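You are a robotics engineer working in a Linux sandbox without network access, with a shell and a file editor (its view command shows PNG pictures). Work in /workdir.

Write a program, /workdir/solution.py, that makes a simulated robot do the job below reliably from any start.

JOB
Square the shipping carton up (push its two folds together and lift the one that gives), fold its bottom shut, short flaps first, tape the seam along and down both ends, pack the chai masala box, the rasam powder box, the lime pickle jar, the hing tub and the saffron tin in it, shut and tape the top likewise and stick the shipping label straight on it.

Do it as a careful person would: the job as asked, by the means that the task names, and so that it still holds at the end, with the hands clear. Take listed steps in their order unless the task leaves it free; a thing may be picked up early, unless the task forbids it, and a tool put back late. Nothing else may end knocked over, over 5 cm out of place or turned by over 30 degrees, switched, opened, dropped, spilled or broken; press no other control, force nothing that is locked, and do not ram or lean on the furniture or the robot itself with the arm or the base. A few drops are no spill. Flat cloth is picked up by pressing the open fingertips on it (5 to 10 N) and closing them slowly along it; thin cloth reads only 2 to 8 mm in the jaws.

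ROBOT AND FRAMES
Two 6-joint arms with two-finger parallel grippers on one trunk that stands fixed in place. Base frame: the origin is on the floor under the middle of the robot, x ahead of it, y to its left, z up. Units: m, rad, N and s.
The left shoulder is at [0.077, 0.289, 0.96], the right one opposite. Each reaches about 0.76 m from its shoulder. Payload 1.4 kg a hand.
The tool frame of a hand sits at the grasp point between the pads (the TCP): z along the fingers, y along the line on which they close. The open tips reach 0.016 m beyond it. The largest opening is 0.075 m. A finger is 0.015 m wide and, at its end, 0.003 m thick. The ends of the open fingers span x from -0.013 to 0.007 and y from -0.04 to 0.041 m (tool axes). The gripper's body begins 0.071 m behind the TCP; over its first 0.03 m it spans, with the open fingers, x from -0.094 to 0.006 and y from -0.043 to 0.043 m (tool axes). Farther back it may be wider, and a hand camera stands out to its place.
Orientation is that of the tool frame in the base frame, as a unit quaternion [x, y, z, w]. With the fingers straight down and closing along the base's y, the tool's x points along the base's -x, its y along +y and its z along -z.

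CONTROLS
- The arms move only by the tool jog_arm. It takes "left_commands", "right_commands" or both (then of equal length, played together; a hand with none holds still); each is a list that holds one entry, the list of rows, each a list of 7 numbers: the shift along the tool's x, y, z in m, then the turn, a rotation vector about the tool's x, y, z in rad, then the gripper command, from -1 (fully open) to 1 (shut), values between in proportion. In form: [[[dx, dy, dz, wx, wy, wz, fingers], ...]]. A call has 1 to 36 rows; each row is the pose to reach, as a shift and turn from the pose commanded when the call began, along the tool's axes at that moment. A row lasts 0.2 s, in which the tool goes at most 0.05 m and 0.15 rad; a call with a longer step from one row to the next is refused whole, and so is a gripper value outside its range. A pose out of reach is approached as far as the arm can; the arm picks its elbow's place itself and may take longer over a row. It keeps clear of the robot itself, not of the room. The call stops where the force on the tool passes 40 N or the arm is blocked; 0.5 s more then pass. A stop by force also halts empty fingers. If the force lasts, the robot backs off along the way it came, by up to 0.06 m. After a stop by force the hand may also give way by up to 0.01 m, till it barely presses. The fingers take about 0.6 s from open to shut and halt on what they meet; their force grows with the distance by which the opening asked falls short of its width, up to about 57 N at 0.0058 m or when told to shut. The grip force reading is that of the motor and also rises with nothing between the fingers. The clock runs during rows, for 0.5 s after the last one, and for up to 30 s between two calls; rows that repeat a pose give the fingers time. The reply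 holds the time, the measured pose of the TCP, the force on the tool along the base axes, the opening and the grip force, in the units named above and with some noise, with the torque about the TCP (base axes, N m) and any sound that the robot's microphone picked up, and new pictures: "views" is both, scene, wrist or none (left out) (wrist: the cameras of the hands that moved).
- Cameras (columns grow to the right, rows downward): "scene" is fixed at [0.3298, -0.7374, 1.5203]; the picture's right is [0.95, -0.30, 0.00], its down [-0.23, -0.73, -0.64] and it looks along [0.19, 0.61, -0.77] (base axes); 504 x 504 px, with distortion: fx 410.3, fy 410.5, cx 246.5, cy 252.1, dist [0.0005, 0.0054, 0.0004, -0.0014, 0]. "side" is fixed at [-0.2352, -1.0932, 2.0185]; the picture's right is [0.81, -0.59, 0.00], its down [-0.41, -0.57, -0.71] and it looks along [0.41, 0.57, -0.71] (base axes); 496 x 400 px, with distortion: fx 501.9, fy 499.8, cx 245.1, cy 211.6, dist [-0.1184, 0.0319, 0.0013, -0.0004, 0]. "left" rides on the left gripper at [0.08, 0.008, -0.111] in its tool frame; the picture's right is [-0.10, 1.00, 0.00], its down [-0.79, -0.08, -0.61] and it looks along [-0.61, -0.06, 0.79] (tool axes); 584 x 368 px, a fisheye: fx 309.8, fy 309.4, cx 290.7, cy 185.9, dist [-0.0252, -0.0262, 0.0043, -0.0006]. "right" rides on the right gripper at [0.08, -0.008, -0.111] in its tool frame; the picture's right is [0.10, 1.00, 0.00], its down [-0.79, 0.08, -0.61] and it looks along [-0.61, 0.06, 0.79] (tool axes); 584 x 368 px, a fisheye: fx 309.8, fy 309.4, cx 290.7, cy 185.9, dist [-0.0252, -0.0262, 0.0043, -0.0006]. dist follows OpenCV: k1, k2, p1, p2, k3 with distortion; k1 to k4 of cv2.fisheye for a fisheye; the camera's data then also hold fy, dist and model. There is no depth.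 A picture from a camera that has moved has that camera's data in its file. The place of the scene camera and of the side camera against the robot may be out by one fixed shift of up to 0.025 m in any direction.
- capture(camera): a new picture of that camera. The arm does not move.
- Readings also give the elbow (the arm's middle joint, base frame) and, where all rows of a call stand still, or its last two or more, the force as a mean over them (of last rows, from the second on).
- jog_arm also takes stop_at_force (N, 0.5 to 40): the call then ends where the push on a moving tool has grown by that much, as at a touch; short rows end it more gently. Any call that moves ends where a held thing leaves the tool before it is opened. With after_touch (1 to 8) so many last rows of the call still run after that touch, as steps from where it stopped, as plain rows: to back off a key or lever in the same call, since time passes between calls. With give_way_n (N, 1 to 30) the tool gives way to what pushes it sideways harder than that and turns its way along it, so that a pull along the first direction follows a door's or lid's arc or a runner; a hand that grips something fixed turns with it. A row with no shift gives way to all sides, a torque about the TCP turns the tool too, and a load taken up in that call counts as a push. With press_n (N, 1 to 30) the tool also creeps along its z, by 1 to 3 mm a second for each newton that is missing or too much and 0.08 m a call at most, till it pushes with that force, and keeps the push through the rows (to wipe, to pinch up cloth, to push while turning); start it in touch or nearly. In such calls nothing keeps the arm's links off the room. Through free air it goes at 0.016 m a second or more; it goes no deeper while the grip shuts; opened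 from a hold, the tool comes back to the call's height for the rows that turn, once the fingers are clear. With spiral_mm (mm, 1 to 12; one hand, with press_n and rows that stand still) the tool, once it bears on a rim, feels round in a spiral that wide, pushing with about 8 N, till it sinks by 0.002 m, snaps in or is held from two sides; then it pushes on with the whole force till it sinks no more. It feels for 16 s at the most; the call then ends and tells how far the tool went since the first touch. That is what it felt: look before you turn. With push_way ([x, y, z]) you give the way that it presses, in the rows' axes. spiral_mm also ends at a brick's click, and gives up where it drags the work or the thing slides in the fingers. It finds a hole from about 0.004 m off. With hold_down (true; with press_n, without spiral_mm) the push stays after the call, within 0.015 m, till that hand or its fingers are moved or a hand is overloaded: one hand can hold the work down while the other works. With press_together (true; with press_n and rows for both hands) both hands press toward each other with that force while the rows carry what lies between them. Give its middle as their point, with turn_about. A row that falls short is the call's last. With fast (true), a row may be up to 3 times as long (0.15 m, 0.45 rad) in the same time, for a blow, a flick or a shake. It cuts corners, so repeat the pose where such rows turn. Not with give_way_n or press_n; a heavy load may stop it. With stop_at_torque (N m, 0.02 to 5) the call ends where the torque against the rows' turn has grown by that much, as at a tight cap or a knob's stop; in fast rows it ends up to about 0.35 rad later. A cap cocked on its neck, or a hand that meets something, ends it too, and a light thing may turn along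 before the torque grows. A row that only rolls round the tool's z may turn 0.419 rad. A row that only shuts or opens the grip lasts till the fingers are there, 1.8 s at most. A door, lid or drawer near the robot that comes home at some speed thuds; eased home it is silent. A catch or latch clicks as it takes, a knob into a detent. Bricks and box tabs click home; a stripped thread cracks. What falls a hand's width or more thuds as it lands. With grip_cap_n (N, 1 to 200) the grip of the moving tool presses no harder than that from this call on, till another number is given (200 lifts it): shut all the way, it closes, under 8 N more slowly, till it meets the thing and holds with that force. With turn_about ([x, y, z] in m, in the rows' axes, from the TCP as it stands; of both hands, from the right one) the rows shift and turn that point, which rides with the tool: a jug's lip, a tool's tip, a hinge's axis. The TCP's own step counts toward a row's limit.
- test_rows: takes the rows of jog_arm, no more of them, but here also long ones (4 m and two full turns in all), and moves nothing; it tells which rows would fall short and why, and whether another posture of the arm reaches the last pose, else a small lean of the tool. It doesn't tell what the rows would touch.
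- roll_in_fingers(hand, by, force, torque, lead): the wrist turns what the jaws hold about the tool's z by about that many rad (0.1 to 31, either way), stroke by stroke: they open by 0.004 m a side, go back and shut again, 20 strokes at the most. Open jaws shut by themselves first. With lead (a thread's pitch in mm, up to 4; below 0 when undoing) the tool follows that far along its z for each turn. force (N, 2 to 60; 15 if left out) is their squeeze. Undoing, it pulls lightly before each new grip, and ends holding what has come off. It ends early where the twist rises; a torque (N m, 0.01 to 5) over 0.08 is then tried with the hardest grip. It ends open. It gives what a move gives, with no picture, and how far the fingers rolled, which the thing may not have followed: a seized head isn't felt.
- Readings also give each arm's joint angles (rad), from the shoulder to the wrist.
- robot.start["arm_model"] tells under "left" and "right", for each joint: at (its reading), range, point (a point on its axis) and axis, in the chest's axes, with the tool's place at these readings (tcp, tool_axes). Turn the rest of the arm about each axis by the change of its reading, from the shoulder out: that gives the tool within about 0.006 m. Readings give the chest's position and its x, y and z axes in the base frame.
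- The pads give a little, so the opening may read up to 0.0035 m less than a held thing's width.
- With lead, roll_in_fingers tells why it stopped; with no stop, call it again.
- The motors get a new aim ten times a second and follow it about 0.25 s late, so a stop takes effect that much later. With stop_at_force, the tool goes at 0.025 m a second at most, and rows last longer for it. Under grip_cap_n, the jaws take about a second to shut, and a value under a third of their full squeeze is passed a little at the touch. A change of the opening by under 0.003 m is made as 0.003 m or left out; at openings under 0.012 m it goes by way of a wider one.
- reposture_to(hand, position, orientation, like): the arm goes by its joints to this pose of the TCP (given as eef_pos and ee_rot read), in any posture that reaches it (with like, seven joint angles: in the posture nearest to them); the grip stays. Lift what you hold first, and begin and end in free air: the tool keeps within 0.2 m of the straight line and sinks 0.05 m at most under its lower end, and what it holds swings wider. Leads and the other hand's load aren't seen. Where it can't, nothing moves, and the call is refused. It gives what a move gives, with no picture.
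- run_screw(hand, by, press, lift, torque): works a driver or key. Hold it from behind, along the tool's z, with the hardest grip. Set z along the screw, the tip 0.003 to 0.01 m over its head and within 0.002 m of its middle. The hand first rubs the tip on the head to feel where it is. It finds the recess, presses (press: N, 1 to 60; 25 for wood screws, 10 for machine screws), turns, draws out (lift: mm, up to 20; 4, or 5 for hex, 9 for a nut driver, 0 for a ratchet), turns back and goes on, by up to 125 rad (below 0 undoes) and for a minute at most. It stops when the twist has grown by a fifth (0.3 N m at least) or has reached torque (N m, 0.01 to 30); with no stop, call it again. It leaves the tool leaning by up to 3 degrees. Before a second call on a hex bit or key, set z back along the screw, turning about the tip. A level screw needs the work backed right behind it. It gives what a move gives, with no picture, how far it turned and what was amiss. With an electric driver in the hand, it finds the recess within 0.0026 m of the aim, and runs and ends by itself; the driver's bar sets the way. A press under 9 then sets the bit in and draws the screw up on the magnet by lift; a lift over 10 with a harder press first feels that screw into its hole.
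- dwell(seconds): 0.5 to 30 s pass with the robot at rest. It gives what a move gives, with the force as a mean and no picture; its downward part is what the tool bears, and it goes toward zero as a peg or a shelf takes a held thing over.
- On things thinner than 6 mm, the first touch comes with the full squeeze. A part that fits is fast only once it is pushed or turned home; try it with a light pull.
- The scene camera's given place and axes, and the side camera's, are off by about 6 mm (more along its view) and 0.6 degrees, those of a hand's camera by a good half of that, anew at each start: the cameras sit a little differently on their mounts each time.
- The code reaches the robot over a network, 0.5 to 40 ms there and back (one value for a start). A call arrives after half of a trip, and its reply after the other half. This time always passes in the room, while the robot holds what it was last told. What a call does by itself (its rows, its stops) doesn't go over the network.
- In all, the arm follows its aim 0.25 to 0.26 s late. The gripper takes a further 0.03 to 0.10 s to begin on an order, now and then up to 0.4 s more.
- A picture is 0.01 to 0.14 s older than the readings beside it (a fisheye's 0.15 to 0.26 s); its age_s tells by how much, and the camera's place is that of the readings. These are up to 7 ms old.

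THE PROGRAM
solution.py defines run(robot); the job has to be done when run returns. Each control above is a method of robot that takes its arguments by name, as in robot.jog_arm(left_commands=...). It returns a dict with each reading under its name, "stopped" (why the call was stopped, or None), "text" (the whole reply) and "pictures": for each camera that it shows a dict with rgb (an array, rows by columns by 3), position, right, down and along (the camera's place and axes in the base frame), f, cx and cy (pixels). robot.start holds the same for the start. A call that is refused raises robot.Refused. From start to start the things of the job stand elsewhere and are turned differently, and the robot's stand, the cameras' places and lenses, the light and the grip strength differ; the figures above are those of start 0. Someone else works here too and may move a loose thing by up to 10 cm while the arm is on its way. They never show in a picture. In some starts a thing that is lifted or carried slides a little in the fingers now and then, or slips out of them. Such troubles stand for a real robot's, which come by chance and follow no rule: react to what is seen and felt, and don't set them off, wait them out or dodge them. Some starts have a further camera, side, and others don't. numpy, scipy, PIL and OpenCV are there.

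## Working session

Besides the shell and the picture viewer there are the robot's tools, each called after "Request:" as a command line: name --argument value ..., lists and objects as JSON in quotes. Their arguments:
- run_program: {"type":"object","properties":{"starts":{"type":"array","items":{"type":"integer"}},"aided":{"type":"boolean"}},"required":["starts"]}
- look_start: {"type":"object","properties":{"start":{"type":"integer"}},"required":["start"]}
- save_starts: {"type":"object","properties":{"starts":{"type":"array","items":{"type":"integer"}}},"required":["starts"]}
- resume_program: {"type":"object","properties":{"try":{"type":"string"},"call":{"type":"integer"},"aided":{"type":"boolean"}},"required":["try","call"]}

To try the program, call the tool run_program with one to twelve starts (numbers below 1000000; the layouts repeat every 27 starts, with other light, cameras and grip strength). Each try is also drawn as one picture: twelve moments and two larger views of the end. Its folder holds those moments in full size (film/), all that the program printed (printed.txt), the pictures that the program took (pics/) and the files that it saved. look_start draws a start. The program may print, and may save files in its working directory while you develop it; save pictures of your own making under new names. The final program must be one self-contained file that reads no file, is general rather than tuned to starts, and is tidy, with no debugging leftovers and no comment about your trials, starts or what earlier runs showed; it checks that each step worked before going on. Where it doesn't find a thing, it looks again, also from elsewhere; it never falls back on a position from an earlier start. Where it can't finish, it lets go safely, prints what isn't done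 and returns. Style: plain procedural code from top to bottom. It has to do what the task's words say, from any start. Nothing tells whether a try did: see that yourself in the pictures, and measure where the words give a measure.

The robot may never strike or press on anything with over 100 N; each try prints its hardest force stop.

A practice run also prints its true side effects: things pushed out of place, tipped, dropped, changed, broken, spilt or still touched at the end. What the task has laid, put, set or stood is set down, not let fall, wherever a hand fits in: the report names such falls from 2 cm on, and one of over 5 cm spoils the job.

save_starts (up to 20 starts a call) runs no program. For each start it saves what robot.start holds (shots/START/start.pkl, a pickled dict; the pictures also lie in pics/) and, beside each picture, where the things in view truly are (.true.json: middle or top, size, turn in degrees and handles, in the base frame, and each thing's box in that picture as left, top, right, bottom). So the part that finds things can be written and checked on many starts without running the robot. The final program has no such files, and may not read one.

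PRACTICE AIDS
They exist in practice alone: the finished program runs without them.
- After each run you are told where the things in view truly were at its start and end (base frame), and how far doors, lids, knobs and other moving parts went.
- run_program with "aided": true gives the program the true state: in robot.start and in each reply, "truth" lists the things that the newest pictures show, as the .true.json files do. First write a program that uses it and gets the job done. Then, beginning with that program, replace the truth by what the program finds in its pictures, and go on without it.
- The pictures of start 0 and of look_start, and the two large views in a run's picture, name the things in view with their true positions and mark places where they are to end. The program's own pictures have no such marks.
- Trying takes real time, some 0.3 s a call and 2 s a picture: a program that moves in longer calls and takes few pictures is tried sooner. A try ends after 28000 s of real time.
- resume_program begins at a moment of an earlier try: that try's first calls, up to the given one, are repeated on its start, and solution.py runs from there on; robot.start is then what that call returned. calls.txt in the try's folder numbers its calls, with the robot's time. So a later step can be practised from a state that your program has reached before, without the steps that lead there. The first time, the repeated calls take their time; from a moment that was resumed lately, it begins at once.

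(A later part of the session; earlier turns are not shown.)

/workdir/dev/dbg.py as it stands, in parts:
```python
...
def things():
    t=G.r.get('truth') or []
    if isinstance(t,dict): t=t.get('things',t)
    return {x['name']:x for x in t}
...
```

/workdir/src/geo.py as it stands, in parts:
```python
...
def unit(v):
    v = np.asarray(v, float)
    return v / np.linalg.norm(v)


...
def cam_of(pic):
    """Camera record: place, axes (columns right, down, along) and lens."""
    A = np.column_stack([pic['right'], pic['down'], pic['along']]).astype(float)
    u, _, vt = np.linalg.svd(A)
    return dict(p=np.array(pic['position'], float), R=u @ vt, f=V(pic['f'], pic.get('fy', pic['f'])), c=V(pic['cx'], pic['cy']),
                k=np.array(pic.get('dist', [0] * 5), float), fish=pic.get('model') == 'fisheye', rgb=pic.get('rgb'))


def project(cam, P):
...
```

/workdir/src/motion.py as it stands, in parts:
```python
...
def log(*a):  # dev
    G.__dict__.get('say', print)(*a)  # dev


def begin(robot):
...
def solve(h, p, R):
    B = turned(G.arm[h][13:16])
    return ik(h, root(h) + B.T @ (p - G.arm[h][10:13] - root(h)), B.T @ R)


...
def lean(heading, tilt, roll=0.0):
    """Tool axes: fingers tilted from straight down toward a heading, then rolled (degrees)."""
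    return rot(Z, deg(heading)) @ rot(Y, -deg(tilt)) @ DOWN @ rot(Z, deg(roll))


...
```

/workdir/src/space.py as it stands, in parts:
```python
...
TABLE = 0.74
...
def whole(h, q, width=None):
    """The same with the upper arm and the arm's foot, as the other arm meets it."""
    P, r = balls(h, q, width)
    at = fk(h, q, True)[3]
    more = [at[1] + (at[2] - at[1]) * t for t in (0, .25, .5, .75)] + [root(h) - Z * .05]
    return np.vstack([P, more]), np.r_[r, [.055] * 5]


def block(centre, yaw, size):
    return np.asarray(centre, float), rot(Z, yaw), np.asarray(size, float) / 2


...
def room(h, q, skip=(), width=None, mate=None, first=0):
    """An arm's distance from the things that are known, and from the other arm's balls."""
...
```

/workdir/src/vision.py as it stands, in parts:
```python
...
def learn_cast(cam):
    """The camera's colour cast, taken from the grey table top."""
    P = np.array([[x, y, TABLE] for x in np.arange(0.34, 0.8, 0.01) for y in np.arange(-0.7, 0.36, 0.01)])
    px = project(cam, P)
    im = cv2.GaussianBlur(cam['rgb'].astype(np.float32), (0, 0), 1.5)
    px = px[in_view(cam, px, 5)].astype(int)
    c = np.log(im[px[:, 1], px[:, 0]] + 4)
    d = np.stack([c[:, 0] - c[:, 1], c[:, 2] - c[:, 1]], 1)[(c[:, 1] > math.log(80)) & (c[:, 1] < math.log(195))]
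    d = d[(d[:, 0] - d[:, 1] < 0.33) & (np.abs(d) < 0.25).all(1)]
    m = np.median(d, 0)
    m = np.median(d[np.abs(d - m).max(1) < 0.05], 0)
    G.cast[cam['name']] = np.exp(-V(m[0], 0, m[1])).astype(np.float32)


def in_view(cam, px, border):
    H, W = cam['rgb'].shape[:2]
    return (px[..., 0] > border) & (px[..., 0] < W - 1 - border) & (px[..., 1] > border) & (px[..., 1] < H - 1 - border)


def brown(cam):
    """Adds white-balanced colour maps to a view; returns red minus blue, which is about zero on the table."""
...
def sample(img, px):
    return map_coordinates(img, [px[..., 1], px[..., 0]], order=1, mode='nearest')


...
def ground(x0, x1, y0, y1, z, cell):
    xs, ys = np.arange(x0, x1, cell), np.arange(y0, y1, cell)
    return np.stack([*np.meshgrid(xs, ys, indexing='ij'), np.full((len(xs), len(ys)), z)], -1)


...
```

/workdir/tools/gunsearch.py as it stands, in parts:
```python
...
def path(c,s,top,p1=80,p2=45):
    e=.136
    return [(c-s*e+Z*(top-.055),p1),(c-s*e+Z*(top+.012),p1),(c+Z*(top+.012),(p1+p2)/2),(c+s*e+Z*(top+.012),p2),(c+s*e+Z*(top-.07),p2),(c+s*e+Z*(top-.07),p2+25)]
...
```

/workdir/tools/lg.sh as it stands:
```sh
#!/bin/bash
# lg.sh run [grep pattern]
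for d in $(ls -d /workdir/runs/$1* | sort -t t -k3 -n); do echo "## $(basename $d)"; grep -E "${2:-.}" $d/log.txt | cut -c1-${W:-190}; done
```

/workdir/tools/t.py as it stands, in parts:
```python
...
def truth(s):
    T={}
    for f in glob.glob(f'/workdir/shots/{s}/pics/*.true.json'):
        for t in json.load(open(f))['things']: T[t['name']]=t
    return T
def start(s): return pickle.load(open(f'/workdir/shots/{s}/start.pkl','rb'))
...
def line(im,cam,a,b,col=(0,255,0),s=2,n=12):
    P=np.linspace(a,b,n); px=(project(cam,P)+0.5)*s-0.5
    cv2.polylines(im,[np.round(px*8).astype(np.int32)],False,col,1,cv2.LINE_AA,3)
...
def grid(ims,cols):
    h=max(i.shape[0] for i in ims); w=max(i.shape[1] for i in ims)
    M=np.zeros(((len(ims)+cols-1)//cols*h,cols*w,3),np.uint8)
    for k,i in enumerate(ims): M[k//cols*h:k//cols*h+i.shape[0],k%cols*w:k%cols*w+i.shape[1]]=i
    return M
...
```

```bash
cd /workdir
tools/lg.sh 079 'calib|>>|!!' | paste -sd' ' | sed 's/## /\n/g' | cut -c1-230
cat > tools/s1.py <<'E'
import sys; sys.path.insert(0,'/workdir/src')
from vision import *
import pickle,glob
sys.path.insert(0,'/workdir/tools')
from t import grid
ims=[]
for s in (10,3):
    d=pickle.load(open(f'/workdir/runs/079_start{s}/d_over.pkl','rb'))
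    ims+=[cv2.resize(c['rgb'][...,::-1],(438,276)) for c in d['cams']]
cv2.imwrite('/workdir/v/a.png',grid(ims,4))
for f in sorted(glob.glob('/workdir/runs/079*/d_over.pkl')):
    d=pickle.load(open(f,'rb')); T=d['T']; print(f.split('/')[3],[(n[-7:],T[n]['centre'][:2],T[n]['yaw']) for n in T if 'leaflet' in n or 'gun' in n],[n for n in T if 'shipping' not in n][6:])
E
python3 tools/s1.py
```

```text
079_start0 [10 34s] calibrated [ 0.5266 -0.2411  0.0087] 0.8229 [9, 9] 
079_start1 [10 34s] calibrated [ 0.5389 -0.2621 -0.0351] 2.059 [9, 8] 
079_start2 [10 34s] calibrated [ 0.5256 -0.2053  0.0753] 0.996 [9, 9] 
079_start3 [10 34s] calibrated [ 0.4479 -0.2521 -0.1553] 0.9556 [9, 9] 
079_start4 [10 34s] calibrated [ 0.4941 -0.1648 -0.2235] 1.584 [9, 9] 
079_start6 [10 34s] calibrated [ 0.5031 -0.217   0.3195] 0.9322 [9, 9] 
079_start7 [10 34s] calibrated [ 0.4539 -0.2833 -0.032 ] 1.013 [9, 8] 
079_start8 [10 34s] calibrated [ 0.4407 -0.1982  0.359 ] 1.303 [9, 9] 
079_start9 [10 34s] calibrated [ 0.4546 -0.2881  0.1505] 0.9718 [9, 9] 
079_start10 [10 34s] calibrated [ 0.4389 -0.266  -0.1259] 0.9867 [9, 9] 
079_start11 [10 34s] calibrated [ 0.4362 -0.2503 -0.2229] 0.8514 [9, 9] 
079_start12 [10 34s] calibrated [ 0.5146 -0.0752  1.4831] 0.9493 [9, 8]
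079_start0 [('ape gun', [0.537, -0.576], 10.0)] ['red tape gun']
079_start1 [('ape gun', [0.516, -0.582], 21.0), ('leaflet', [0.806, -0.265], -87.0)] ['red tape gun', 'carton leaflet']
079_start10 [('ape gun', [0.581, -0.571], -2.0)] ['red tape gun']
079_start11 [('ape gun', [0.497, -0.564], 30.0), ('leaflet', [0.804, -0.22], -91.0)] ['red tape gun', 'carton leaflet']
079_start12 [('ape gun', [0.546, -0.471], 31.0)] ['red tape gun']
079_start2 [('ape gun', [0.538, -0.591], 27.0), ('leaflet', [0.805, -0.226], -98.0)] ['red tape gun', 'carton leaflet']
079_start3 [('ape gun', [0.522, -0.612], 14.0)] ['red tape gun']
079_start4 [('ape gun', [0.474, -0.471], 5.0)] ['red tape gun']
079_start6 [('ape gun', [0.613, -0.516], 5.0)] ['red tape gun']
079_start7 [('ape gun', [0.608, -0.544], -3.0)] ['red tape gun']
079_start8 [('ape gun', [0.442, -0.482], 9.0), ('leaflet', [0.768, -0.249], -97.0)] ['red tape gun', 'carton leaflet']
079_start9 [('ape gun', [0.485, -0.556], 0.0), ('leaflet', [0.773, -0.232], -83.0)] ['red tape gun', 'carton leaflet']
```

View /workdir/v/a.png

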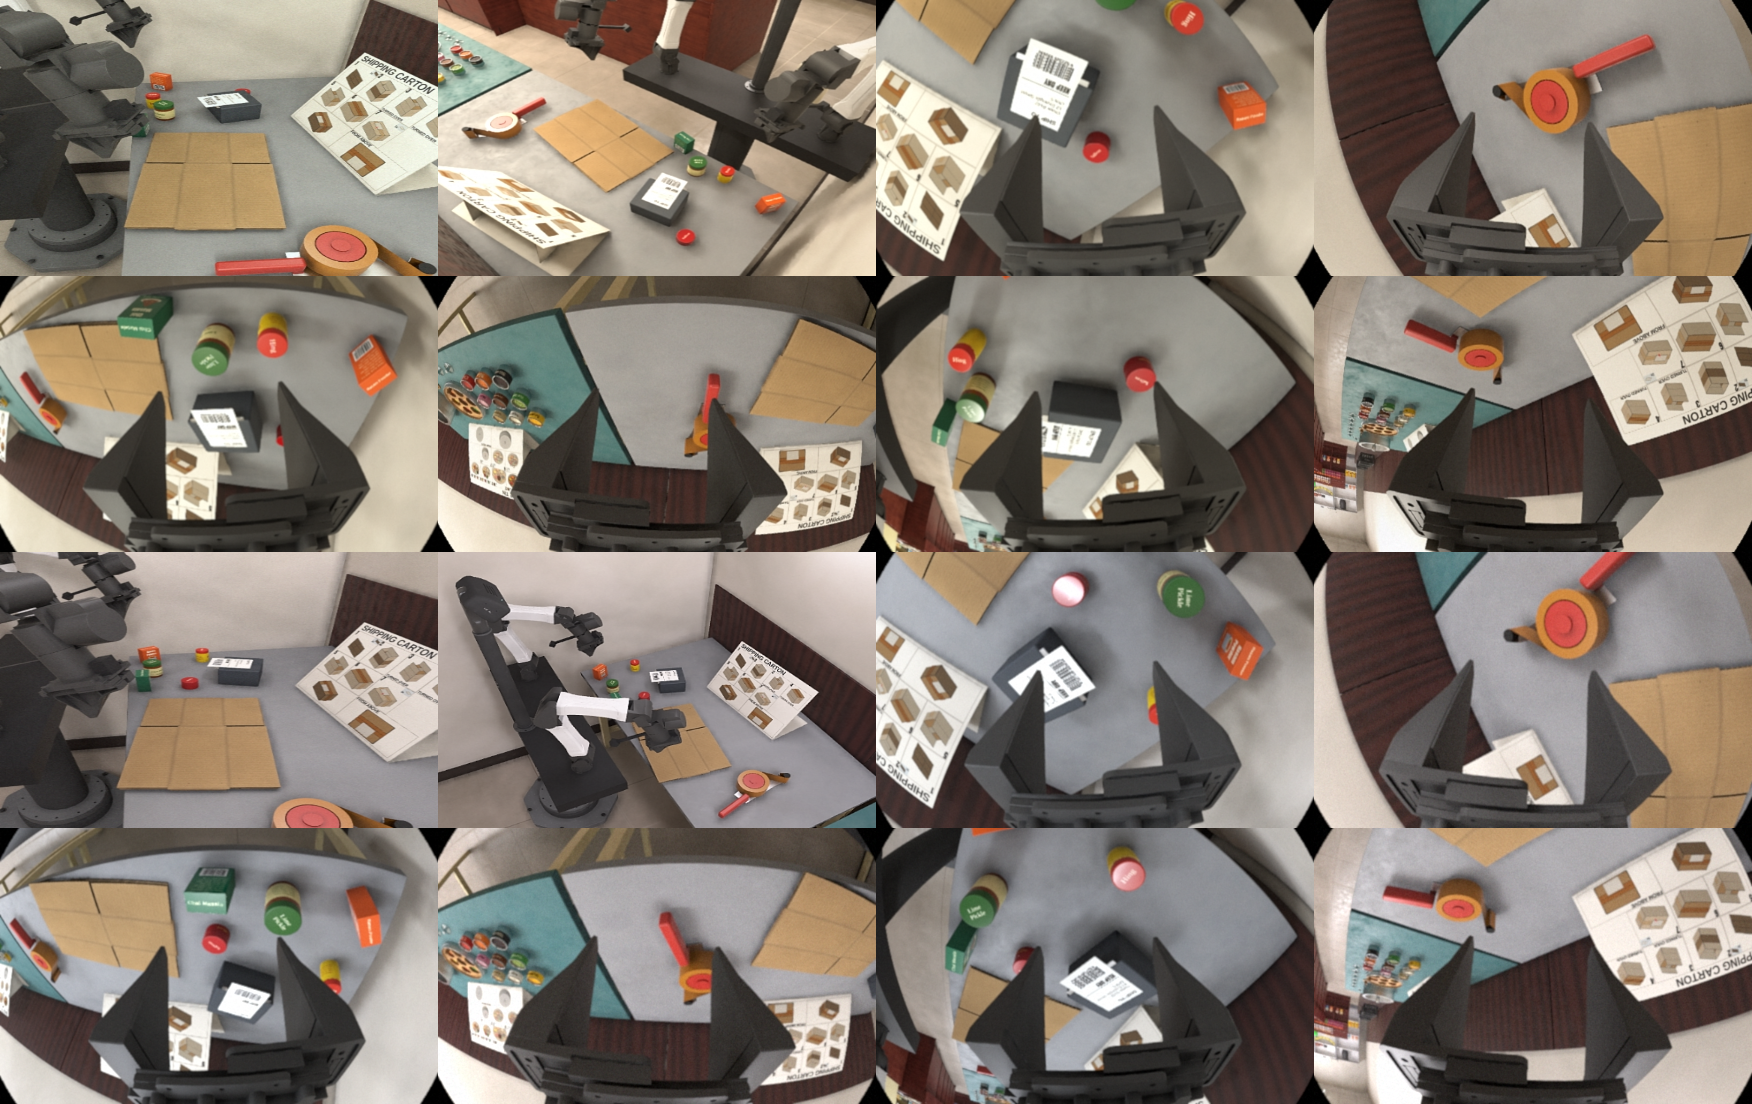

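```bash
cd /workdir/src; python3 - <<'E'
s=open('vision.py').read()
s=s.replace('''    m = np.median(d, 0)
    m = np.median(d[np.abs(d - m).max(1) < 0.05], 0)
''','''    m = np.median(d, 0)
    m = np.median(d[np.abs(d - m).max(1) < 0.05], 0)
''')
open('vision.py','w').write(s)
E
cat > things.py <<'E'
from calib import *
from scipy.optimize import minimize

# Least and greatest hue (degrees) and saturation of the colours that things are told by.
HUES = {'red': (-14, 9, 0.3, 1), 'orange': (10, 23, 0.55, 1), 'tape': (20, 38, 0.53, 1), 'card': (24, 41, 0.27, 0.9), 'yellow': (41, 58, 0.6, 1),
        'cream': (42, 62, 0.22, 0.55), 'lime': (75, 124, 0.25, 1), 'green': (128, 168, 0.27, 1)}
# Length, breadth, height, whether it is round, and colours.
GOODS = {'hing tub': (0.04, 0.04, 0.062, True, 'yellow red'), 'saffron tin': (0.046, 0.046, 0.036, True, 'red'),
         'lime pickle jar': (0.052, 0.052, 0.07, True, 'lime cream'), 'chai masala box': (0.056, 0.034, 0.075, False, 'green'),
         'rasam powder box': (0.056, 0.034, 0.075, False, 'orange')}


def colours(cam):
    """A picture's pixels by colour."""
    if 'colours' not in cam:
        brown(cam)
        hue, sat, val = cv2.split(cv2.cvtColor(cam['im'] / 255, cv2.COLOR_RGB2HSV))
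        hue = (hue + 40) % 360 - 40
        px = project(cam, ground(0.34, 0.72, -0.7, 0.34, TABLE, 0.006))
        px = px[in_view(cam, px, 2)].astype(int)
        s, v = sat[px[:, 1], px[:, 0]], val[px[:, 1], px[:, 0]]
        v = v[(s < 0.09) & (v > 0.33)]
        level = G.level.setdefault(cam['name'], np.median(v) if len(v) else 0.5)
        C = {name: (hue > a) & (hue < b) & (sat > c) & (sat <= d) & (val > 0.3 * level) for name, (a, b, c, d) in HUES.items()}
        C['red'] &= val > 0.65 * level
        C['white'] = (sat < 0.25) & (val > min(1.3 * level, 0.9))
        C['table'] = (sat < 0.12) & (val > 0.68 * level) & ~C['white']
        C['dark'] = (sat < 0.35) & (val < 0.6 * level)
        cam['colours'] = C
    return cam['colours']


def votes(cam, kind):
    """Where a picture speaks for a thing (1) and against it (-1); kind is 'its colours / colours that cannot hide it'."""
    if kind not in cam:
        C = colours(cam)
        yes, no = (sum((C[name] for name in names.split()), np.zeros(cam['rgb'].shape[:2], np.float32)) > 0 for names in kind.split('/'))
        cam[kind] = cv2.GaussianBlur(yes.astype(np.float32) - (no & ~yes), (0, 0), 0.8)
    return cam[kind]


def placed(x, P):
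    """Points of a thing that stands on the table at x = (x, y, turn)."""
    return V(x[0], x[1], TABLE) + np.asarray(P) @ rot(Z, x[2]).T


def sweep(cams, stamp, turns, area, avoid=()):
    """The place in an area at which some points [(kind, x, y, z)] of a thing best match the pictures."""
    cell, rim = 0.005, 0.005 * math.ceil(max(math.hypot(x, y) for _, x, y, _ in stamp) / 0.005 + 1)
    maps = {}
    for kind, z in {(e[0], e[3]) for e in stamp}:
        P = ground(area[0] - rim, area[1] + rim, area[2] - rim, area[3] + rim, TABLE + z, cell)
        maps[kind, z] = 0
        for cam in cams:
            px = project(cam, P)
            maps[kind, z] += sample(votes(cam, kind), px) * (in_view(cam, px, 2) & ((P - cam['p']) @ cam['R'][:, 2] > 0))
    k = round(rim / cell)
    P = P[k:-k, k:-k]
    free = np.ones(P.shape[:2])
    for x, y, r in avoid:
        free *= np.hypot(P[..., 0] - x, P[..., 1] - y) > r
    best = (-1, None)
    for t in np.radians(turns):
        total = 0
        for kind, x, y, z in stamp:
            i, j = k + np.round(rot(Z, t)[:2, :2] @ V(x, y) / cell).astype(int)
            total = total + maps[kind, z][i:i + P.shape[0], j:j + P.shape[1]]
        total = cv2.GaussianBlur(total * free / len(stamp), (0, 0), 1.0)
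        i = np.unravel_index(total.argmax(), total.shape)
        if total[i] > best[0]:
            best = (total[i], V(*P[i][:2], t))
    return best[1]


def windows(cams, parts, margin):
    """For each picture that shows the parts, the votes round them at a scale that suits their size."""
    out = []
    for cam in cams:
        P = np.vstack([np.vstack(lumps) for lumps in parts.values()])
        if ((P - cam['p']) @ cam['R'][:, 2]).max() < 0.03:
            continue
        px, H, W = project(cam, P), *cam['rgb'].shape[:2]
        pad = margin * cam['f'][0] / np.linalg.norm(P.mean(0) - cam['p']) + 2
        lo, hi = np.maximum(px.min(0) - pad, 0).astype(int), np.minimum(px.max(0) + pad, (W, H)).astype(int)
        if (hi - lo).min() > 4:
            k = int(np.clip(400 / (hi - lo).max(), 1, 4))
            out.append((cam, lo, k, {kind: cv2.resize(votes(cam, kind)[lo[1]:hi[1], lo[0]:hi[0]], None, fx=k, fy=k) for kind in parts}))
    return out


def outlines(window, parts):
    """For each kind, a window's votes and the mask of the convex lumps of that kind."""
    cam, lo, k, crops = window
    for kind, lumps in parts.items():
        px = np.clip(((project(cam, np.vstack(lumps)) - lo + 0.5) * k - 0.5) * 16, -3e5, 3e5).astype(np.int32)
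        mask, i = np.zeros(crops[kind].shape, np.uint8), 0
        for lump in lumps:
            cv2.fillConvexPoly(mask, cv2.convexHull(px[i:i + len(lump)]), 1, cv2.LINE_8, 4)
            i += len(lump)
        yield crops[kind], mask


def match(cams, shape, x, steps, margin=0.04):
    """Moves a shape's unknowns x till its outline best matches the pictures.

    shape(x) gives {kind: [points of a convex lump]}. Returns x, the share of the votes inside the outline that
    speak for it, and the share of the outline that they fill in the best picture."""
    x, steps = np.array(x, float), np.array(steps, float)
    for scale in (1.0, 0.3):
        wins = windows(cams, shape(x), margin)
        if not wins:
            return x, 0.0, 0.0

        def lack(d):
            parts = shape(x + d * steps)
            return 2.0 * d @ d - sum(cv2.mean(crop, mask)[0] * cv2.countNonZero(mask) / w[2] ** 2 for w in wins for crop, mask in outlines(w, parts))
        simplex = np.vstack([np.zeros(len(x)), np.eye(len(x)) * scale]) - scale / (len(x) + 1)
        x = x + steps * minimize(lack, simplex[0], method='Nelder-Mead', options=dict(initial_simplex=simplex, xatol=0.03, fatol=1e9, maxfev=70 * len(x))).x
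    tally = np.array([sum(V(np.maximum(crop[mask > 0], 0).sum(), np.abs(crop[mask > 0]).sum(), mask.sum()) for crop, mask in outlines(w, shape(x))) / w[2] ** 2 for w in wins])
    return x, tally[:, 0].sum() / (tally[:, 1].sum() + 1), (tally[:, 0] / (tally[:, 2] + 30)).max()


def cuboid(x0, x1, y0, y1, z0, z1):
    return np.array([(x, y, z) for x in (x0, x1) for y in (y0, y1) for z in (z0, z1)])


def drum(x, y, r, z0, z1):
    return np.array([(x + r * math.cos(a), y + r * math.sin(a), z) for a in np.arange(16) * math.pi / 8 for z in (z0, z1)])


def find_good(cams, name, area=(0.2, 0.85, -0.35, 0.46)):
    """Place (x, y, turn) of one of the goods, or None."""
    a, b, high, is_round, hues = GOODS[name]
    kind = hues + ' / table'
    own = hues.split()[0] + ' / table'
    stamp = [(kind, x, y, high * 0.5) for x, y in ((0.012, 0), (-0.012, 0), (0, 0.012), (0, -0.012))] + [(kind, 0, 0, high * 0.9), (kind, 0, 0, high * 0.1)]
    stamp += [(own, 0, 0, high * (0.95 if 'lime' in own else 0.2))] * 4
    avoid = [(*G.at[n][:2], 0.03) for n in GOODS if n != name and n in G.at]
    avoid += [(*placed(G.at['gun'], V(x, -0.01, 0))[:2], 0.06) for x in (-0.12, -0.05, 0.04) if 'gun' in G.at]
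    x = sweep(cams, stamp, [0], area, avoid)
    body = drum(0, 0, a / 2, 0, high) if is_round else cuboid(-a / 2, a / 2, -b / 2, b / 2, 0, high)
    if is_round:
        x, pure, full = match(cams, lambda x: {kind: [placed((*x, 0), body)]}, x[:2], (0.008, 0.008), 0.02)
        x = V(*x, 0)
    else:
        x, pure, full = max((match(cams, lambda x: {kind: [placed(x, body)]}, (*x[:2], t), (0.008, 0.008, 0.5), 0.02) for t in (0, 1.05, 2.1)), key=lambda e: e[1] + e[2])
    log('   found', name, x.round(4), round(pure, 2), round(full, 2))  # dev
    return x if pure > 0.8 and full > 0.4 else None


def gun_shape(x):
    return {'tape red / table card': [placed(x, drum(0.039, 0.008, 0.054, 0.005, 0.053))],
            'red / table card': [placed(x, cuboid(-0.1535, -0.025, -0.029, -0.009, 0.013, 0.045)), placed(x, drum(0.039, 0.008, 0.038, 0.053, 0.055))]}


def find_gun(cams, area=(0.3, 0.8, -0.8, -0.3)):
    """Place (x, y, turn) of the tape gun as it lies on its side, or None."""
    stamp = [('red / table card', x, -0.019, 0.04) for x in (-0.14, -0.11, -0.08, -0.05)] + [('red / table card', 0.039, 0.008, 0.055)] * 2
    stamp += [('tape / table', 0.039 + 0.046 * math.cos(a), 0.008 + 0.046 * math.sin(a), 0.052) for a in (0, 1.6, 3.1, 4.7)]
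    x, pure, full = match(cams, gun_shape, sweep(cams, stamp, range(-180, 180, 6), area), (0.006, 0.006, 0.06), 0.02)
    log('   found gun', x.round(4), round(pure, 2), round(full, 2))  # dev
    return x if pure > 0.8 and full > 0.4 else None


def find_label(cams, area=(0.35, 0.85, -0.15, 0.4)):
    """Middle and heading (from its free end into the feeder) of the label, or None."""
    stamp = [('white / table dark', x, y, 0.075) for x in (0, 0.03) for y in (-0.027, 0.027)]
    stamp += [('dark / table white', x, y, 0.075) for x, y in ((0.02, 0.05), (0.02, -0.05), (0.06, 0.05), (0.06, -0.05), (0.074, 0))]
    stamp += [('white / dark', -0.05, y, 0.075) for y in (-0.03, 0.03)]

    def shape(x):
        return {'white / table': [placed(x, cuboid(-0.057, 0.057, -0.038, 0.038, 0.075, 0.075))]}
    x, pure, full = match(cams, shape, sweep(cams, stamp, range(-90, 90, 6), area), (0.005, 0.005, 0.08), 0.02)
    log('   found label', x.round(4), round(pure, 2), round(full, 2))  # dev
    return x if pure > 0.7 and full > 0.4 else None


def find_leaflet(cams):
    """Middle of the leaflet's front edge on the table, and the way it leans back."""
    stamp = [('white / table', 0.02, y, 0.027) for y in np.linspace(-0.19, 0.19, 7)] + [('table / white', -0.015, y, 0) for y in np.linspace(-0.19, 0.19, 7)]
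    stamp += [('table / white', 0.02, y, 0.027) for y in (-0.23, 0.23)]
    return sweep(cams, stamp, range(-24, 25, 2), (0.6, 0.95, -0.5, 0.1))


def find_edge(cams, axis, lo, hi, along):
    """Where along an axis (0 or 1), between lo and hi, the table top ends."""
    u, v = np.meshgrid(np.arange(min(lo, hi) - 0.016, max(lo, hi) + 0.016, 0.002), np.arange(*along, 0.01), indexing='ij')
    P = np.stack([*((u, v), (v, u))[axis], np.full(u.shape, TABLE)], -1)
    step = 0
    for cam in cams:
        px = project(cam, P)
        top = sample(votes(cam, 'table /'), px)[::int(np.sign(hi - lo))]
        seen = (in_view(cam, px, 2) & ((P - cam['p']) @ cam['R'][:, 2] > 0))[::int(np.sign(hi - lo))]
        step = step + sum(((top[8 + k:len(top) - 8 + k] - top[8 - k:len(top) - 8 - k]) * (seen[16:] & seen[:-16])).sum(1) for k in (2, 4, 8))
    return u[::int(np.sign(hi - lo)), 0][8 + step.argmax()]
E
cat > ../tools/test_things.py <<'E'
import sys; sys.path.insert(0,'/workdir/src'); sys.path.insert(0,'/workdir/tools')
from things import *
import pickle,glob,time
import importlib.util
def grid(ims,cols):
    h=max(i.shape[0] for i in ims); w=max(i.shape[1] for i in ims)
    M=np.zeros(((len(ims)+cols-1)//cols*h,cols*w,3),np.uint8)
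    for k,i in enumerate(ims): M[k//cols*h:k//cols*h+i.shape[0],k%cols*w:k%cols*w+i.shape[1]]=i
    return M
def true_flat(T):
    b=T['shipping carton back wall']; l=T['shipping carton left wall']
    u=unit((V(*l['centre'])-V(*b['centre']))*V(1,1,0)); c=V(*b['centre'])+u*0.085
    return V(c[0],c[1],math.atan2(u[1],u[0])-math.pi/2)
def load(f):
    d=pickle.load(open(f,'rb')); G.cast=d['cast']; G.level={}; G.at={}; tf=true_flat(d['T']); fl=d['flat']; dy=(fl[2]-tf[2]+math.pi)%(2*math.pi)-math.pi
    d['to']=lambda t: V(*(fl[:2]+(rot(Z,dy)@V(*(V(*t['centre'][:2])-tf[:2]),0))[:2]),deg(t['yaw'])+dy)
    return d
if __name__=='__main__':
  ims=[]; Q=[]; G.say=lambda *a: Q.append(a)
  for f in sorted(glob.glob(f'/workdir/runs/{sys.argv[1]}*/d_over.pkl')):
    d=load(f); T=d['T']; cams=[c for c in d['cams'] if c['name']!='side' or len(sys.argv)>2]; t0=time.time(); out=[]
    def err(x,n,per,off=0):
        q=f'{Q[-1][-2]:.2f}/{Q[-1][-1]:.2f}'
        if x is None: return 'NONE '+q
        e=x-d['to'](T[n]); return f'{e[0]*1e3:.0f},{e[1]*1e3:.0f}'+(f',{(math.degrees(e[2])-off+per/2)%per-per/2:.0f}' if per else '')+' '+q
    G.at['gun']=find_gun(cams); out.append(err(G.at['gun'],'red tape gun',360))
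    for n in GOODS:
        x=find_good(cams,n); out.append(err(x,n,0 if GOODS[n][3] else 180))
        if x is not None: G.at[n]=x
    out.append(err(find_label(cams),'shipping label',360,90))
    lf=find_leaflet(cams); e0=find_edge(cams,0,.22,.40,(-.72,.32)); e1=find_edge(cams,1,.52,.3,(.36,.8)); e2=find_edge(cams,1,-.95,-.65,(.36,.8))
    print(f.split('/')[3][9:],' | '.join(out),'|',lf.round(3),'%.3f %.3f %.3f'%(e0,e1,e2),'%.1fs'%(time.time()-t0))
    P=ground(.15,1.0,-.95,.55,TABLE,.0035)[::-1,::-1]; im=[]
    for c in d['cams'][0:1]+d['cams'][3:6]:
        px=project(c,P).astype(np.float32); a=cv2.remap(c['rgb'][...,::-1].copy(),px[...,0],px[...,1],cv2.INTER_LINEAR).astype(float); a[a.max(2)<45]=np.nan; im.append(a)
    im=np.nan_to_num(np.nanmean(im,0)).astype(np.uint8); to=lambda p:(int((.55-p[1])/.0035),int((1-p[0])/.0035))
    im[to((e0,0))[1],::3]=(0,255,0); im[::3,to((0,e1))[0]]=(0,255,0); im[::3,to((0,e2))[0]]=(0,255,0); cv2.line(im,to(placed(lf,V(0,-.21,0))),to(placed(lf,V(0,.21,0))),(0,0,255)); ims.append(im)
  cv2.imwrite('/workdir/v/a.png',grid(ims,4))
E
cd ..; python3 tools/test_things.py 079 2>&1 | grep -v Warn
```

```text
  im=np.nan_to_num(np.nanmean(im,0)).astype(np.uint8); to=lambda p:(int((.55-p[1])/.0035),int((1-p[0])/.0035))
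0 1,1,-0 0.88/0.83 | 5,-1 1.00/0.79 | 5,-4 1.00/0.86 | 3,-2 0.99/0.70 | 5,-2,3 0.87/0.62 | 4,-1,1 0.98/0.77 | 3,-3,-0 0.93/0.87 | [ 0.795 -0.24  -0.035] 0.338 0.356 -0.844 1.3s
1 -2,-1,0 0.90/0.85 | 6,-6 0.99/0.80 | 7,-5 0.99/0.83 | 6,-5 1.00/0.71 | 6,-7,1 0.97/0.66 | 7,-3,-0 0.91/0.83 | 149,-178,-46 0.99/0.85 | [ 0.715 -0.265  0.035] 0.286 0.354 -0.846 1.4s
10 -1,2,-0 0.90/0.87 | 6,-4 0.99/0.81 | 6,-6 0.96/0.64 | 4,-4 0.96/0.93 | 2,-4,-6 0.93/0.61 | 7,-4,2 0.93/0.78 | 226,-77,-18 0.94/0.84 | [ 0.705 -0.195  0.14 ] 0.278 0.354 -0.838 1.5s
11 0,1,1 0.85/0.77 | 5,-4 1.00/0.80 | 2,-4 0.98/0.62 | 4,-3 0.98/0.75 | 2,-3,-2 0.95/0.59 | 4,-4,0 0.94/0.76 | 3,-4,-0 0.91/0.88 | [ 0.715 -0.23   0.   ] 0.242 0.356 -0.836 1.5s
12 0,-1,-2 0.87/0.78 | 3,0 0.97/0.79 | 4,-1 0.96/0.74 | 3,-1 0.96/0.76 | 3,0,1 0.87/0.70 | 3,-0,0 0.94/0.65 | 169,-198,84 0.91/0.88 | [ 0.765 -0.2   -0.07 ] 0.292 0.456 -0.738 1.5s
2 0,1,0 0.93/0.88 | 6,-2 0.99/0.76 | 4,-4 0.99/0.88 | 5,-3 0.98/0.72 | 5,-2,-5 0.92/0.70 | 7,-2,-0 0.93/0.74 | 133,-171,-31 0.74/0.84 | [ 0.71  -0.235 -0.07 ] 0.340 0.352 -0.842 1.4s
3 0,0,0 0.90/0.86 | 2,-5 0.99/0.63 | 2,-6 0.98/0.82 | 1,-5 0.99/0.84 | -1,-3,-9 0.91/0.63 | 2,-5,1 0.98/0.80 | 202,-157,97 0.94/0.72 | [ 0.735 -0.225  0.105] 0.292 0.360 -0.834 1.5s
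4 4,5,-1 0.84/0.82 | 2,-1 0.98/0.77 | 1,-3 0.95/0.78 | 3,0 0.94/0.93 | 2,-4,-1 0.92/0.74 | 2,-0,1 0.96/0.85 | -1,3,-1 0.87/0.68 | [ 0.76  -0.22   0.105] 0.296 0.448 -0.734 1.5s
6 -0,1,-0 0.95/0.88 | 3,-1 0.96/0.77 | 3,-2 0.99/0.79 | 2,-2 0.97/0.84 | 2,0,-1 0.95/0.72 | 3,-1,-1 0.97/0.76 | 0,-1,0 0.84/0.68 | [ 0.805 -0.235  0.105] 0.344 0.404 -0.792 1.4s
7 1,-1,-1 0.94/0.88 | 6,-2 0.99/0.79 | 6,-2 0.99/0.80 | 3,-2 0.97/0.69 | 4,-2,-6 0.93/0.62 | 5,-3,-0 0.97/0.76 | 3,-4,1 0.93/0.87 | [ 0.765 -0.25   0.035] 0.304 0.360 -0.842 1.5s
8 0,1,-1 0.86/0.87 | 1,-3 0.99/0.77 | 0,-4 1.00/0.82 | -0,-4 0.99/0.75 | -1,-4,-0 0.93/0.71 | 0,-4,-1 0.98/0.77 | -1,-3,-1 0.83/0.73 | [ 0.665 -0.25  -0.07 ] 0.228 0.408 -0.788 1.4s
9 2,3,1 0.90/0.85 | 3,-3 0.99/0.76 | 4,-5 0.97/0.89 | 1,-2 0.85/0.68 | 3,-4,3 0.93/0.78 | 3,-2,1 0.96/0.71 | -0,-2,1 0.92/0.80 | [ 0.685 -0.25   0.105] 0.288 0.352 -0.842 1.5s
```

View /workdir/v/a.png

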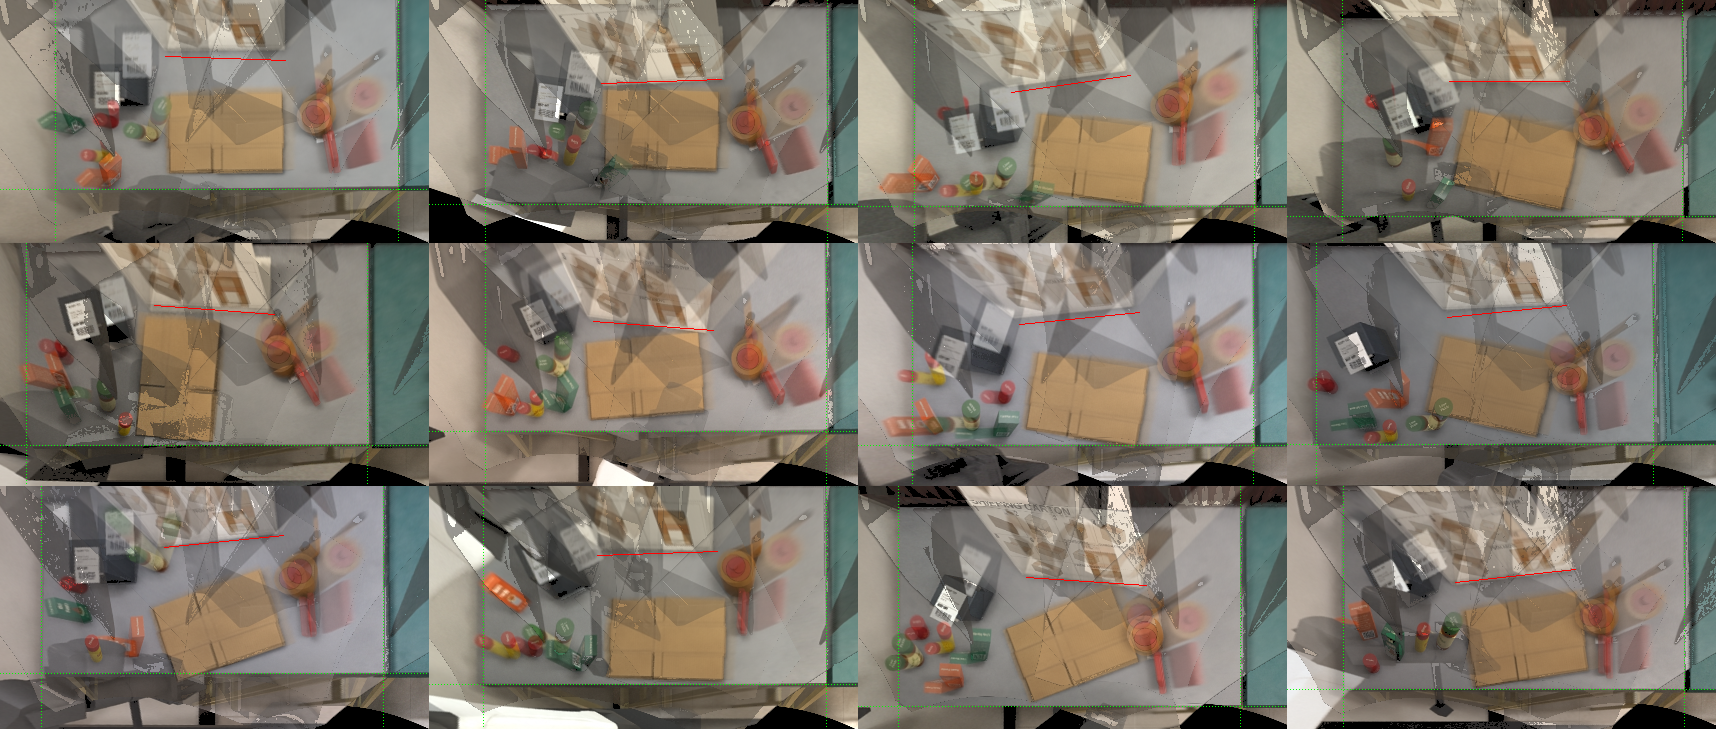

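```bash
cd /workdir/src
python3 - <<'E'
s=open('things.py').read()
s=s.replace("    x, pure, full = match(cams, shape, sweep(cams, stamp, range(-90, 90, 6), area), (0.005, 0.005, 0.08), 0.02)",
"""    avoid = [(*placed(G.at['leaflet'], V(x, y, 0))[:2], 0.09) for x in (0.05, 0.15) for y in np.linspace(-0.18, 0.18, 7)]
    x, pure, full = match(cams, shape, sweep(cams, stamp, range(-90, 90, 6), area, avoid), (0.005, 0.005, 0.08), 0.02)""")
open('things.py','w').write(s)
s=open('../tools/test_things.py').read()
s=s.replace("    G.at['gun']=find_gun","    G.at['leaflet']=find_leaflet(cams); G.at['gun']=find_gun")
s=s.replace("    P=ground(.15","    continue\n    P=ground(.15").replace("  cv2.imwrite","  if ims: cv2.imwrite")
open('../tools/test_things.py','w').write(s)
E
cd ..; python3 tools/test_things.py 079 2>&1 | cut -d'|' -f7
cat > tools/s1.py <<'E'
import sys; sys.path.insert(0,'/workdir/src')
from things import *
import pickle
S=[pickle.load(open(f'/workdir/shots/{s}/start.pkl','rb')) for s in range(67)]
class R_: start=S[5]
begin(R_)
C=np.array([s['pictures']['scene']['position'] for s in S]); print(np.percentile(C,[0,5,25,50,75,95,100],axis=0))
G.blocks={'wall':block((.5,.46,1),0,(2,.1,2)),'low':block((.6,-.2,.7),0,(.8,1.4,.26)),'poster':block((.85,-.2,.9),0,(.4,.8,.3)),'stand':block((0,0,.68),0,(.32,.9,.41)),'mast':block((-.02,0,1.2),0,(.1,.1,.7)),'box':block((.46,-.17,.87),0,(.32,.36,.29))}
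P=np.array([(x,y,z) for x in (.35,.46,.56) for y in (-.3,-.16,-.02) for z in (.74,.87,1.0)]); F=np.array([(x,y,.75) for x in (.33,.62) for y in (-.43,-.2,0)]); P=np.vstack([P,F])
def hidden(h,q):
    B,r=whole(h,q); D=P[None]-C[:,None]; D/=np.linalg.norm(D,axis=2,keepdims=True); E=B[None]-C[:,None]
    t=np.einsum('cpk,cbk->cpb',D,E); return (((E**2).sum(2)[:,None]-t**2)<r**2).any(2).mean(1)
for h in HANDS:
    g=np.percentile([s['pictures'][h]['rgb'].mean(2) for s in S[:30]],80,axis=0); mask=cv2.dilate((g<75).astype(np.uint8),np.ones((9,9)))
    cam=cam_of(S[5]['pictures'][h]); rng=np.random.default_rng(1); L=[]
    while len(L)<2500:
        e=(round(rng.uniform(.15,.55),2),round(rng.uniform(0,.35) if h=='left' else rng.uniform(-.7,-.3),2),round(rng.uniform(.9,1.15),2),int(rng.integers(-12,13)*10),int(rng.integers(-1,9)*10),int(rng.integers(-11,12)*10))
        p,R=V(*e[:3]),lean(*e[3:]); q,m=solve(h,p,R)
        if m<.3 or room(h,q)<.04 or abs(q[5])>1.2: continue
        cam['p'],cam['R']=eye(h,p,R); px=project(cam,P); ok=in_view(cam,px,15)&((P-cam['p'])@cam['R'][:,2]>0); i=np.clip(px,0,(583,367)).astype(int)
        ok&=mask[i[:,1],i[:,0]]==0; hd=hidden(h,q); L.append((ok.mean()-hd.mean()*2-.03*abs(q[5]),e,ok.mean(),hd,q,cam['p']))
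    L.sort(key=lambda e:-e[0])
    for e in L[:6]: print(h,e[1],round(e[2],2),np.percentile(e[3],[50,90,100]).round(2),e[4].round(1),e[5].round(2))
E
python3 tools/s1.py; grep -E "^\[" runs/036_start5/printed.txt | cut -c1-230 | head -9
```

```text
 3,-3,-0 0.93/0.87 
 116,-165,-162 0.95/0.81 
 5,-5,-0 0.86/0.75 
 3,-4,-0 0.91/0.88 
 2,-1,-0 0.89/0.75 
 1,-3,-1 0.87/0.85 
 0,-5,0 0.86/0.86 
 -1,3,-1 0.87/0.68 
 0,-1,0 0.84/0.68 
 3,-4,1 0.93/0.87 
 -1,-3,-1 0.83/0.73 
 -0,-2,1 0.92/0.80 
[[-0.3612 -1.3781  1.3654]
 [-0.0361 -1.1676  1.393 ]
 [ 0.1416 -0.88    1.4808]
 [ 0.2491 -0.7374  1.5502]
 [ 0.3439 -0.6647  1.64  ]
 [ 0.4239 -0.571   1.8729]
 [ 0.7869 -0.5327  2.2388]]
left (0.19, 0.21, 1.02, -50, 40, -40) 0.97 [0. 0. 0.] [ 0.1 -0.8  2.3  1.2  1.1  0.1] [0.08 0.27 1.06]
left (0.18, 0.17, 1.0, -70, 60, -40) 0.97 [0. 0. 0.] [ 0.  -0.9  2.5  1.   0.6 -0.2] [0.09 0.28 1.  ]
left (0.32, 0.07, 1.05, -90, 40, -100) 0.97 [0. 0. 0.] [0.4 0.1 1.6 1.1 0.9 0.6] [0.24 0.14 1.14]
left (0.3, 0.08, 1.07, -90, 40, -110) 0.97 [0. 0. 0.] [0.3 0.  1.6 1.2 0.9 0.8] [0.22 0.14 1.17]
left (0.27, 0.06, 1.05, -70, 30, -80) 0.97 [0. 0. 0.] [ 0.6 -0.1  1.7  1.1  1.3  0.8] [0.17 0.1  1.13]
left (0.3, 0.21, 0.91, -60, 50, 10) 0.97 [0. 0. 0.] [ 0.  -0.4  2.6  0.4  0.9 -1. ] [0.25 0.34 0.92]
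right (0.19, -0.31, 1.02, 10, 40, -40) 0.88 [0.   0.   0.15] [ 0.1 -1.1  2.3  1.2  1.5 -0.8] [ 0.09 -0.39  1.07]
right (0.23, -0.33, 1.02, -10, 50, -30) 0.82 [0.   0.04 0.18] [ 0.1 -1.   2.4  0.9  1.8 -0.3] [ 0.1  -0.35  1.04]
right (0.24, -0.35, 1.11, -20, 50, -100) 0.82 [0.   0.03 0.12] [ 0.5 -0.9  2.1  1.2  2.2 -1.1] [ 0.15 -0.4   1.2 ]
right (0.25, -0.35, 1.12, -10, 50, -40) 0.82 [0.   0.06 0.18] [-0.  -0.8  1.9  1.1  1.7 -0.6] [ 0.12 -0.39  1.15]
right (0.22, -0.44, 1.15, -20, 60, -50) 0.82 [0.   0.06 0.3 ] [-0.9 -0.8  1.9  1.1  1.1 -1.2] [ 0.08 -0.46  1.17]
right (0.21, -0.31, 0.98, -20, 40, -30) 0.76 [0.   0.03 0.15] [ 0.4 -0.9  2.4  1.1  2.   0.1] [ 0.08 -0.31  1.02]
[41 133s] pinch r p [ 0.376 -0.149  0.954] err [10.  4.  7.] rot [ 0.8 -1.7 -1.7] F [0.2, -0.2, -1.9] w 0.0041 12.9
[41 133s] pinch back B=-21 back T=0 back wall=114 front B=1 left B=0 left wall=66 right B=-0 right T=1 right wall=66 carton:[0.467, -0.084, 0.753] yaw -90.0 tilt 7
[42 136s]  r p [ 0.264 -0.191  1.027] err [ 9.  6. -2.] rot [ 0.8 -0.1 -0.7] F [0.9, -0.5, -2.5] w 0.0032 8.4
[42 136s] 42 back B=-12 back T=0 back wall=112 front B=1 left B=0 left wall=68 right B=-0 right wall=68 carton:[0.269, -0.133, 0.811] yaw -91.0 tilt 32
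[43 139s]  r p [ 0.363 -0.195  1.033] err [ 5.  2. -1.] rot [-0.3 -0.3 -0.7] F [-3.6, -1.9, -2.9] w 0.0305 0.1
[43 139s] 62 back B=-9 back T=0 back wall=111 front B=1 left B=0 left wall=69 right B=-0 right wall=69 carton:[0.291, -0.134, 0.84] yaw -91.0 tilt 48
[44 142s]  r p [ 0.497 -0.197  0.996] err [9. 0. 3.] rot [-0.2 -1.  -0.8] F [-5.3, -2.4, -2.0] w 0.0524 0.3
[44 142s] 88 back B=-5 back T=0 back wall=112 front B=1 left B=0 left wall=68 right B=-0 right T=1 right wall=68 carton:[0.359, -0.135, 0.874] yaw -91.0 tilt 80
[45 144s] free back B=-5 back T=0 back wall=112 front B=1 left B=0 left wall=68 right B=-0 right T=1 right wall=68 carton:[0.382, -0.136, 0.876] yaw -91.0 tilt 89
```

```bash
cd /workdir; cat > tools/s1.py <<'E'
import sys; sys.path.insert(0,'/workdir/tools')
from test_things import *
d=load('/workdir/runs/079_start1/d_over.pkl'); ims=[]
for c in [d['cams'][i] for i in (0,2,4,6)]:
    C=colours(c); im=np.zeros(c['rgb'].shape,np.uint8)
    for n,col in dict(table=(128,128,128),dark=(90,0,0),white=(255,255,255),card=(60,120,180),red=(0,0,255),orange=(0,128,255),yellow=(0,255,255),cream=(160,255,255),lime=(0,255,120),green=(80,160,0),tape=(255,0,255)).items(): im[C[n]]=col
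    ims+=[cv2.resize(c['rgb'][...,::-1],(438,276)),cv2.resize(im,(438,276))]
print(G.level)
cv2.imwrite('/workdir/v/a.png',grid(ims,4))
E
python3 tools/s1.py
```

```text
{'scene': np.float32(0.54390275), 'left': np.float32(0.40310276)}
```

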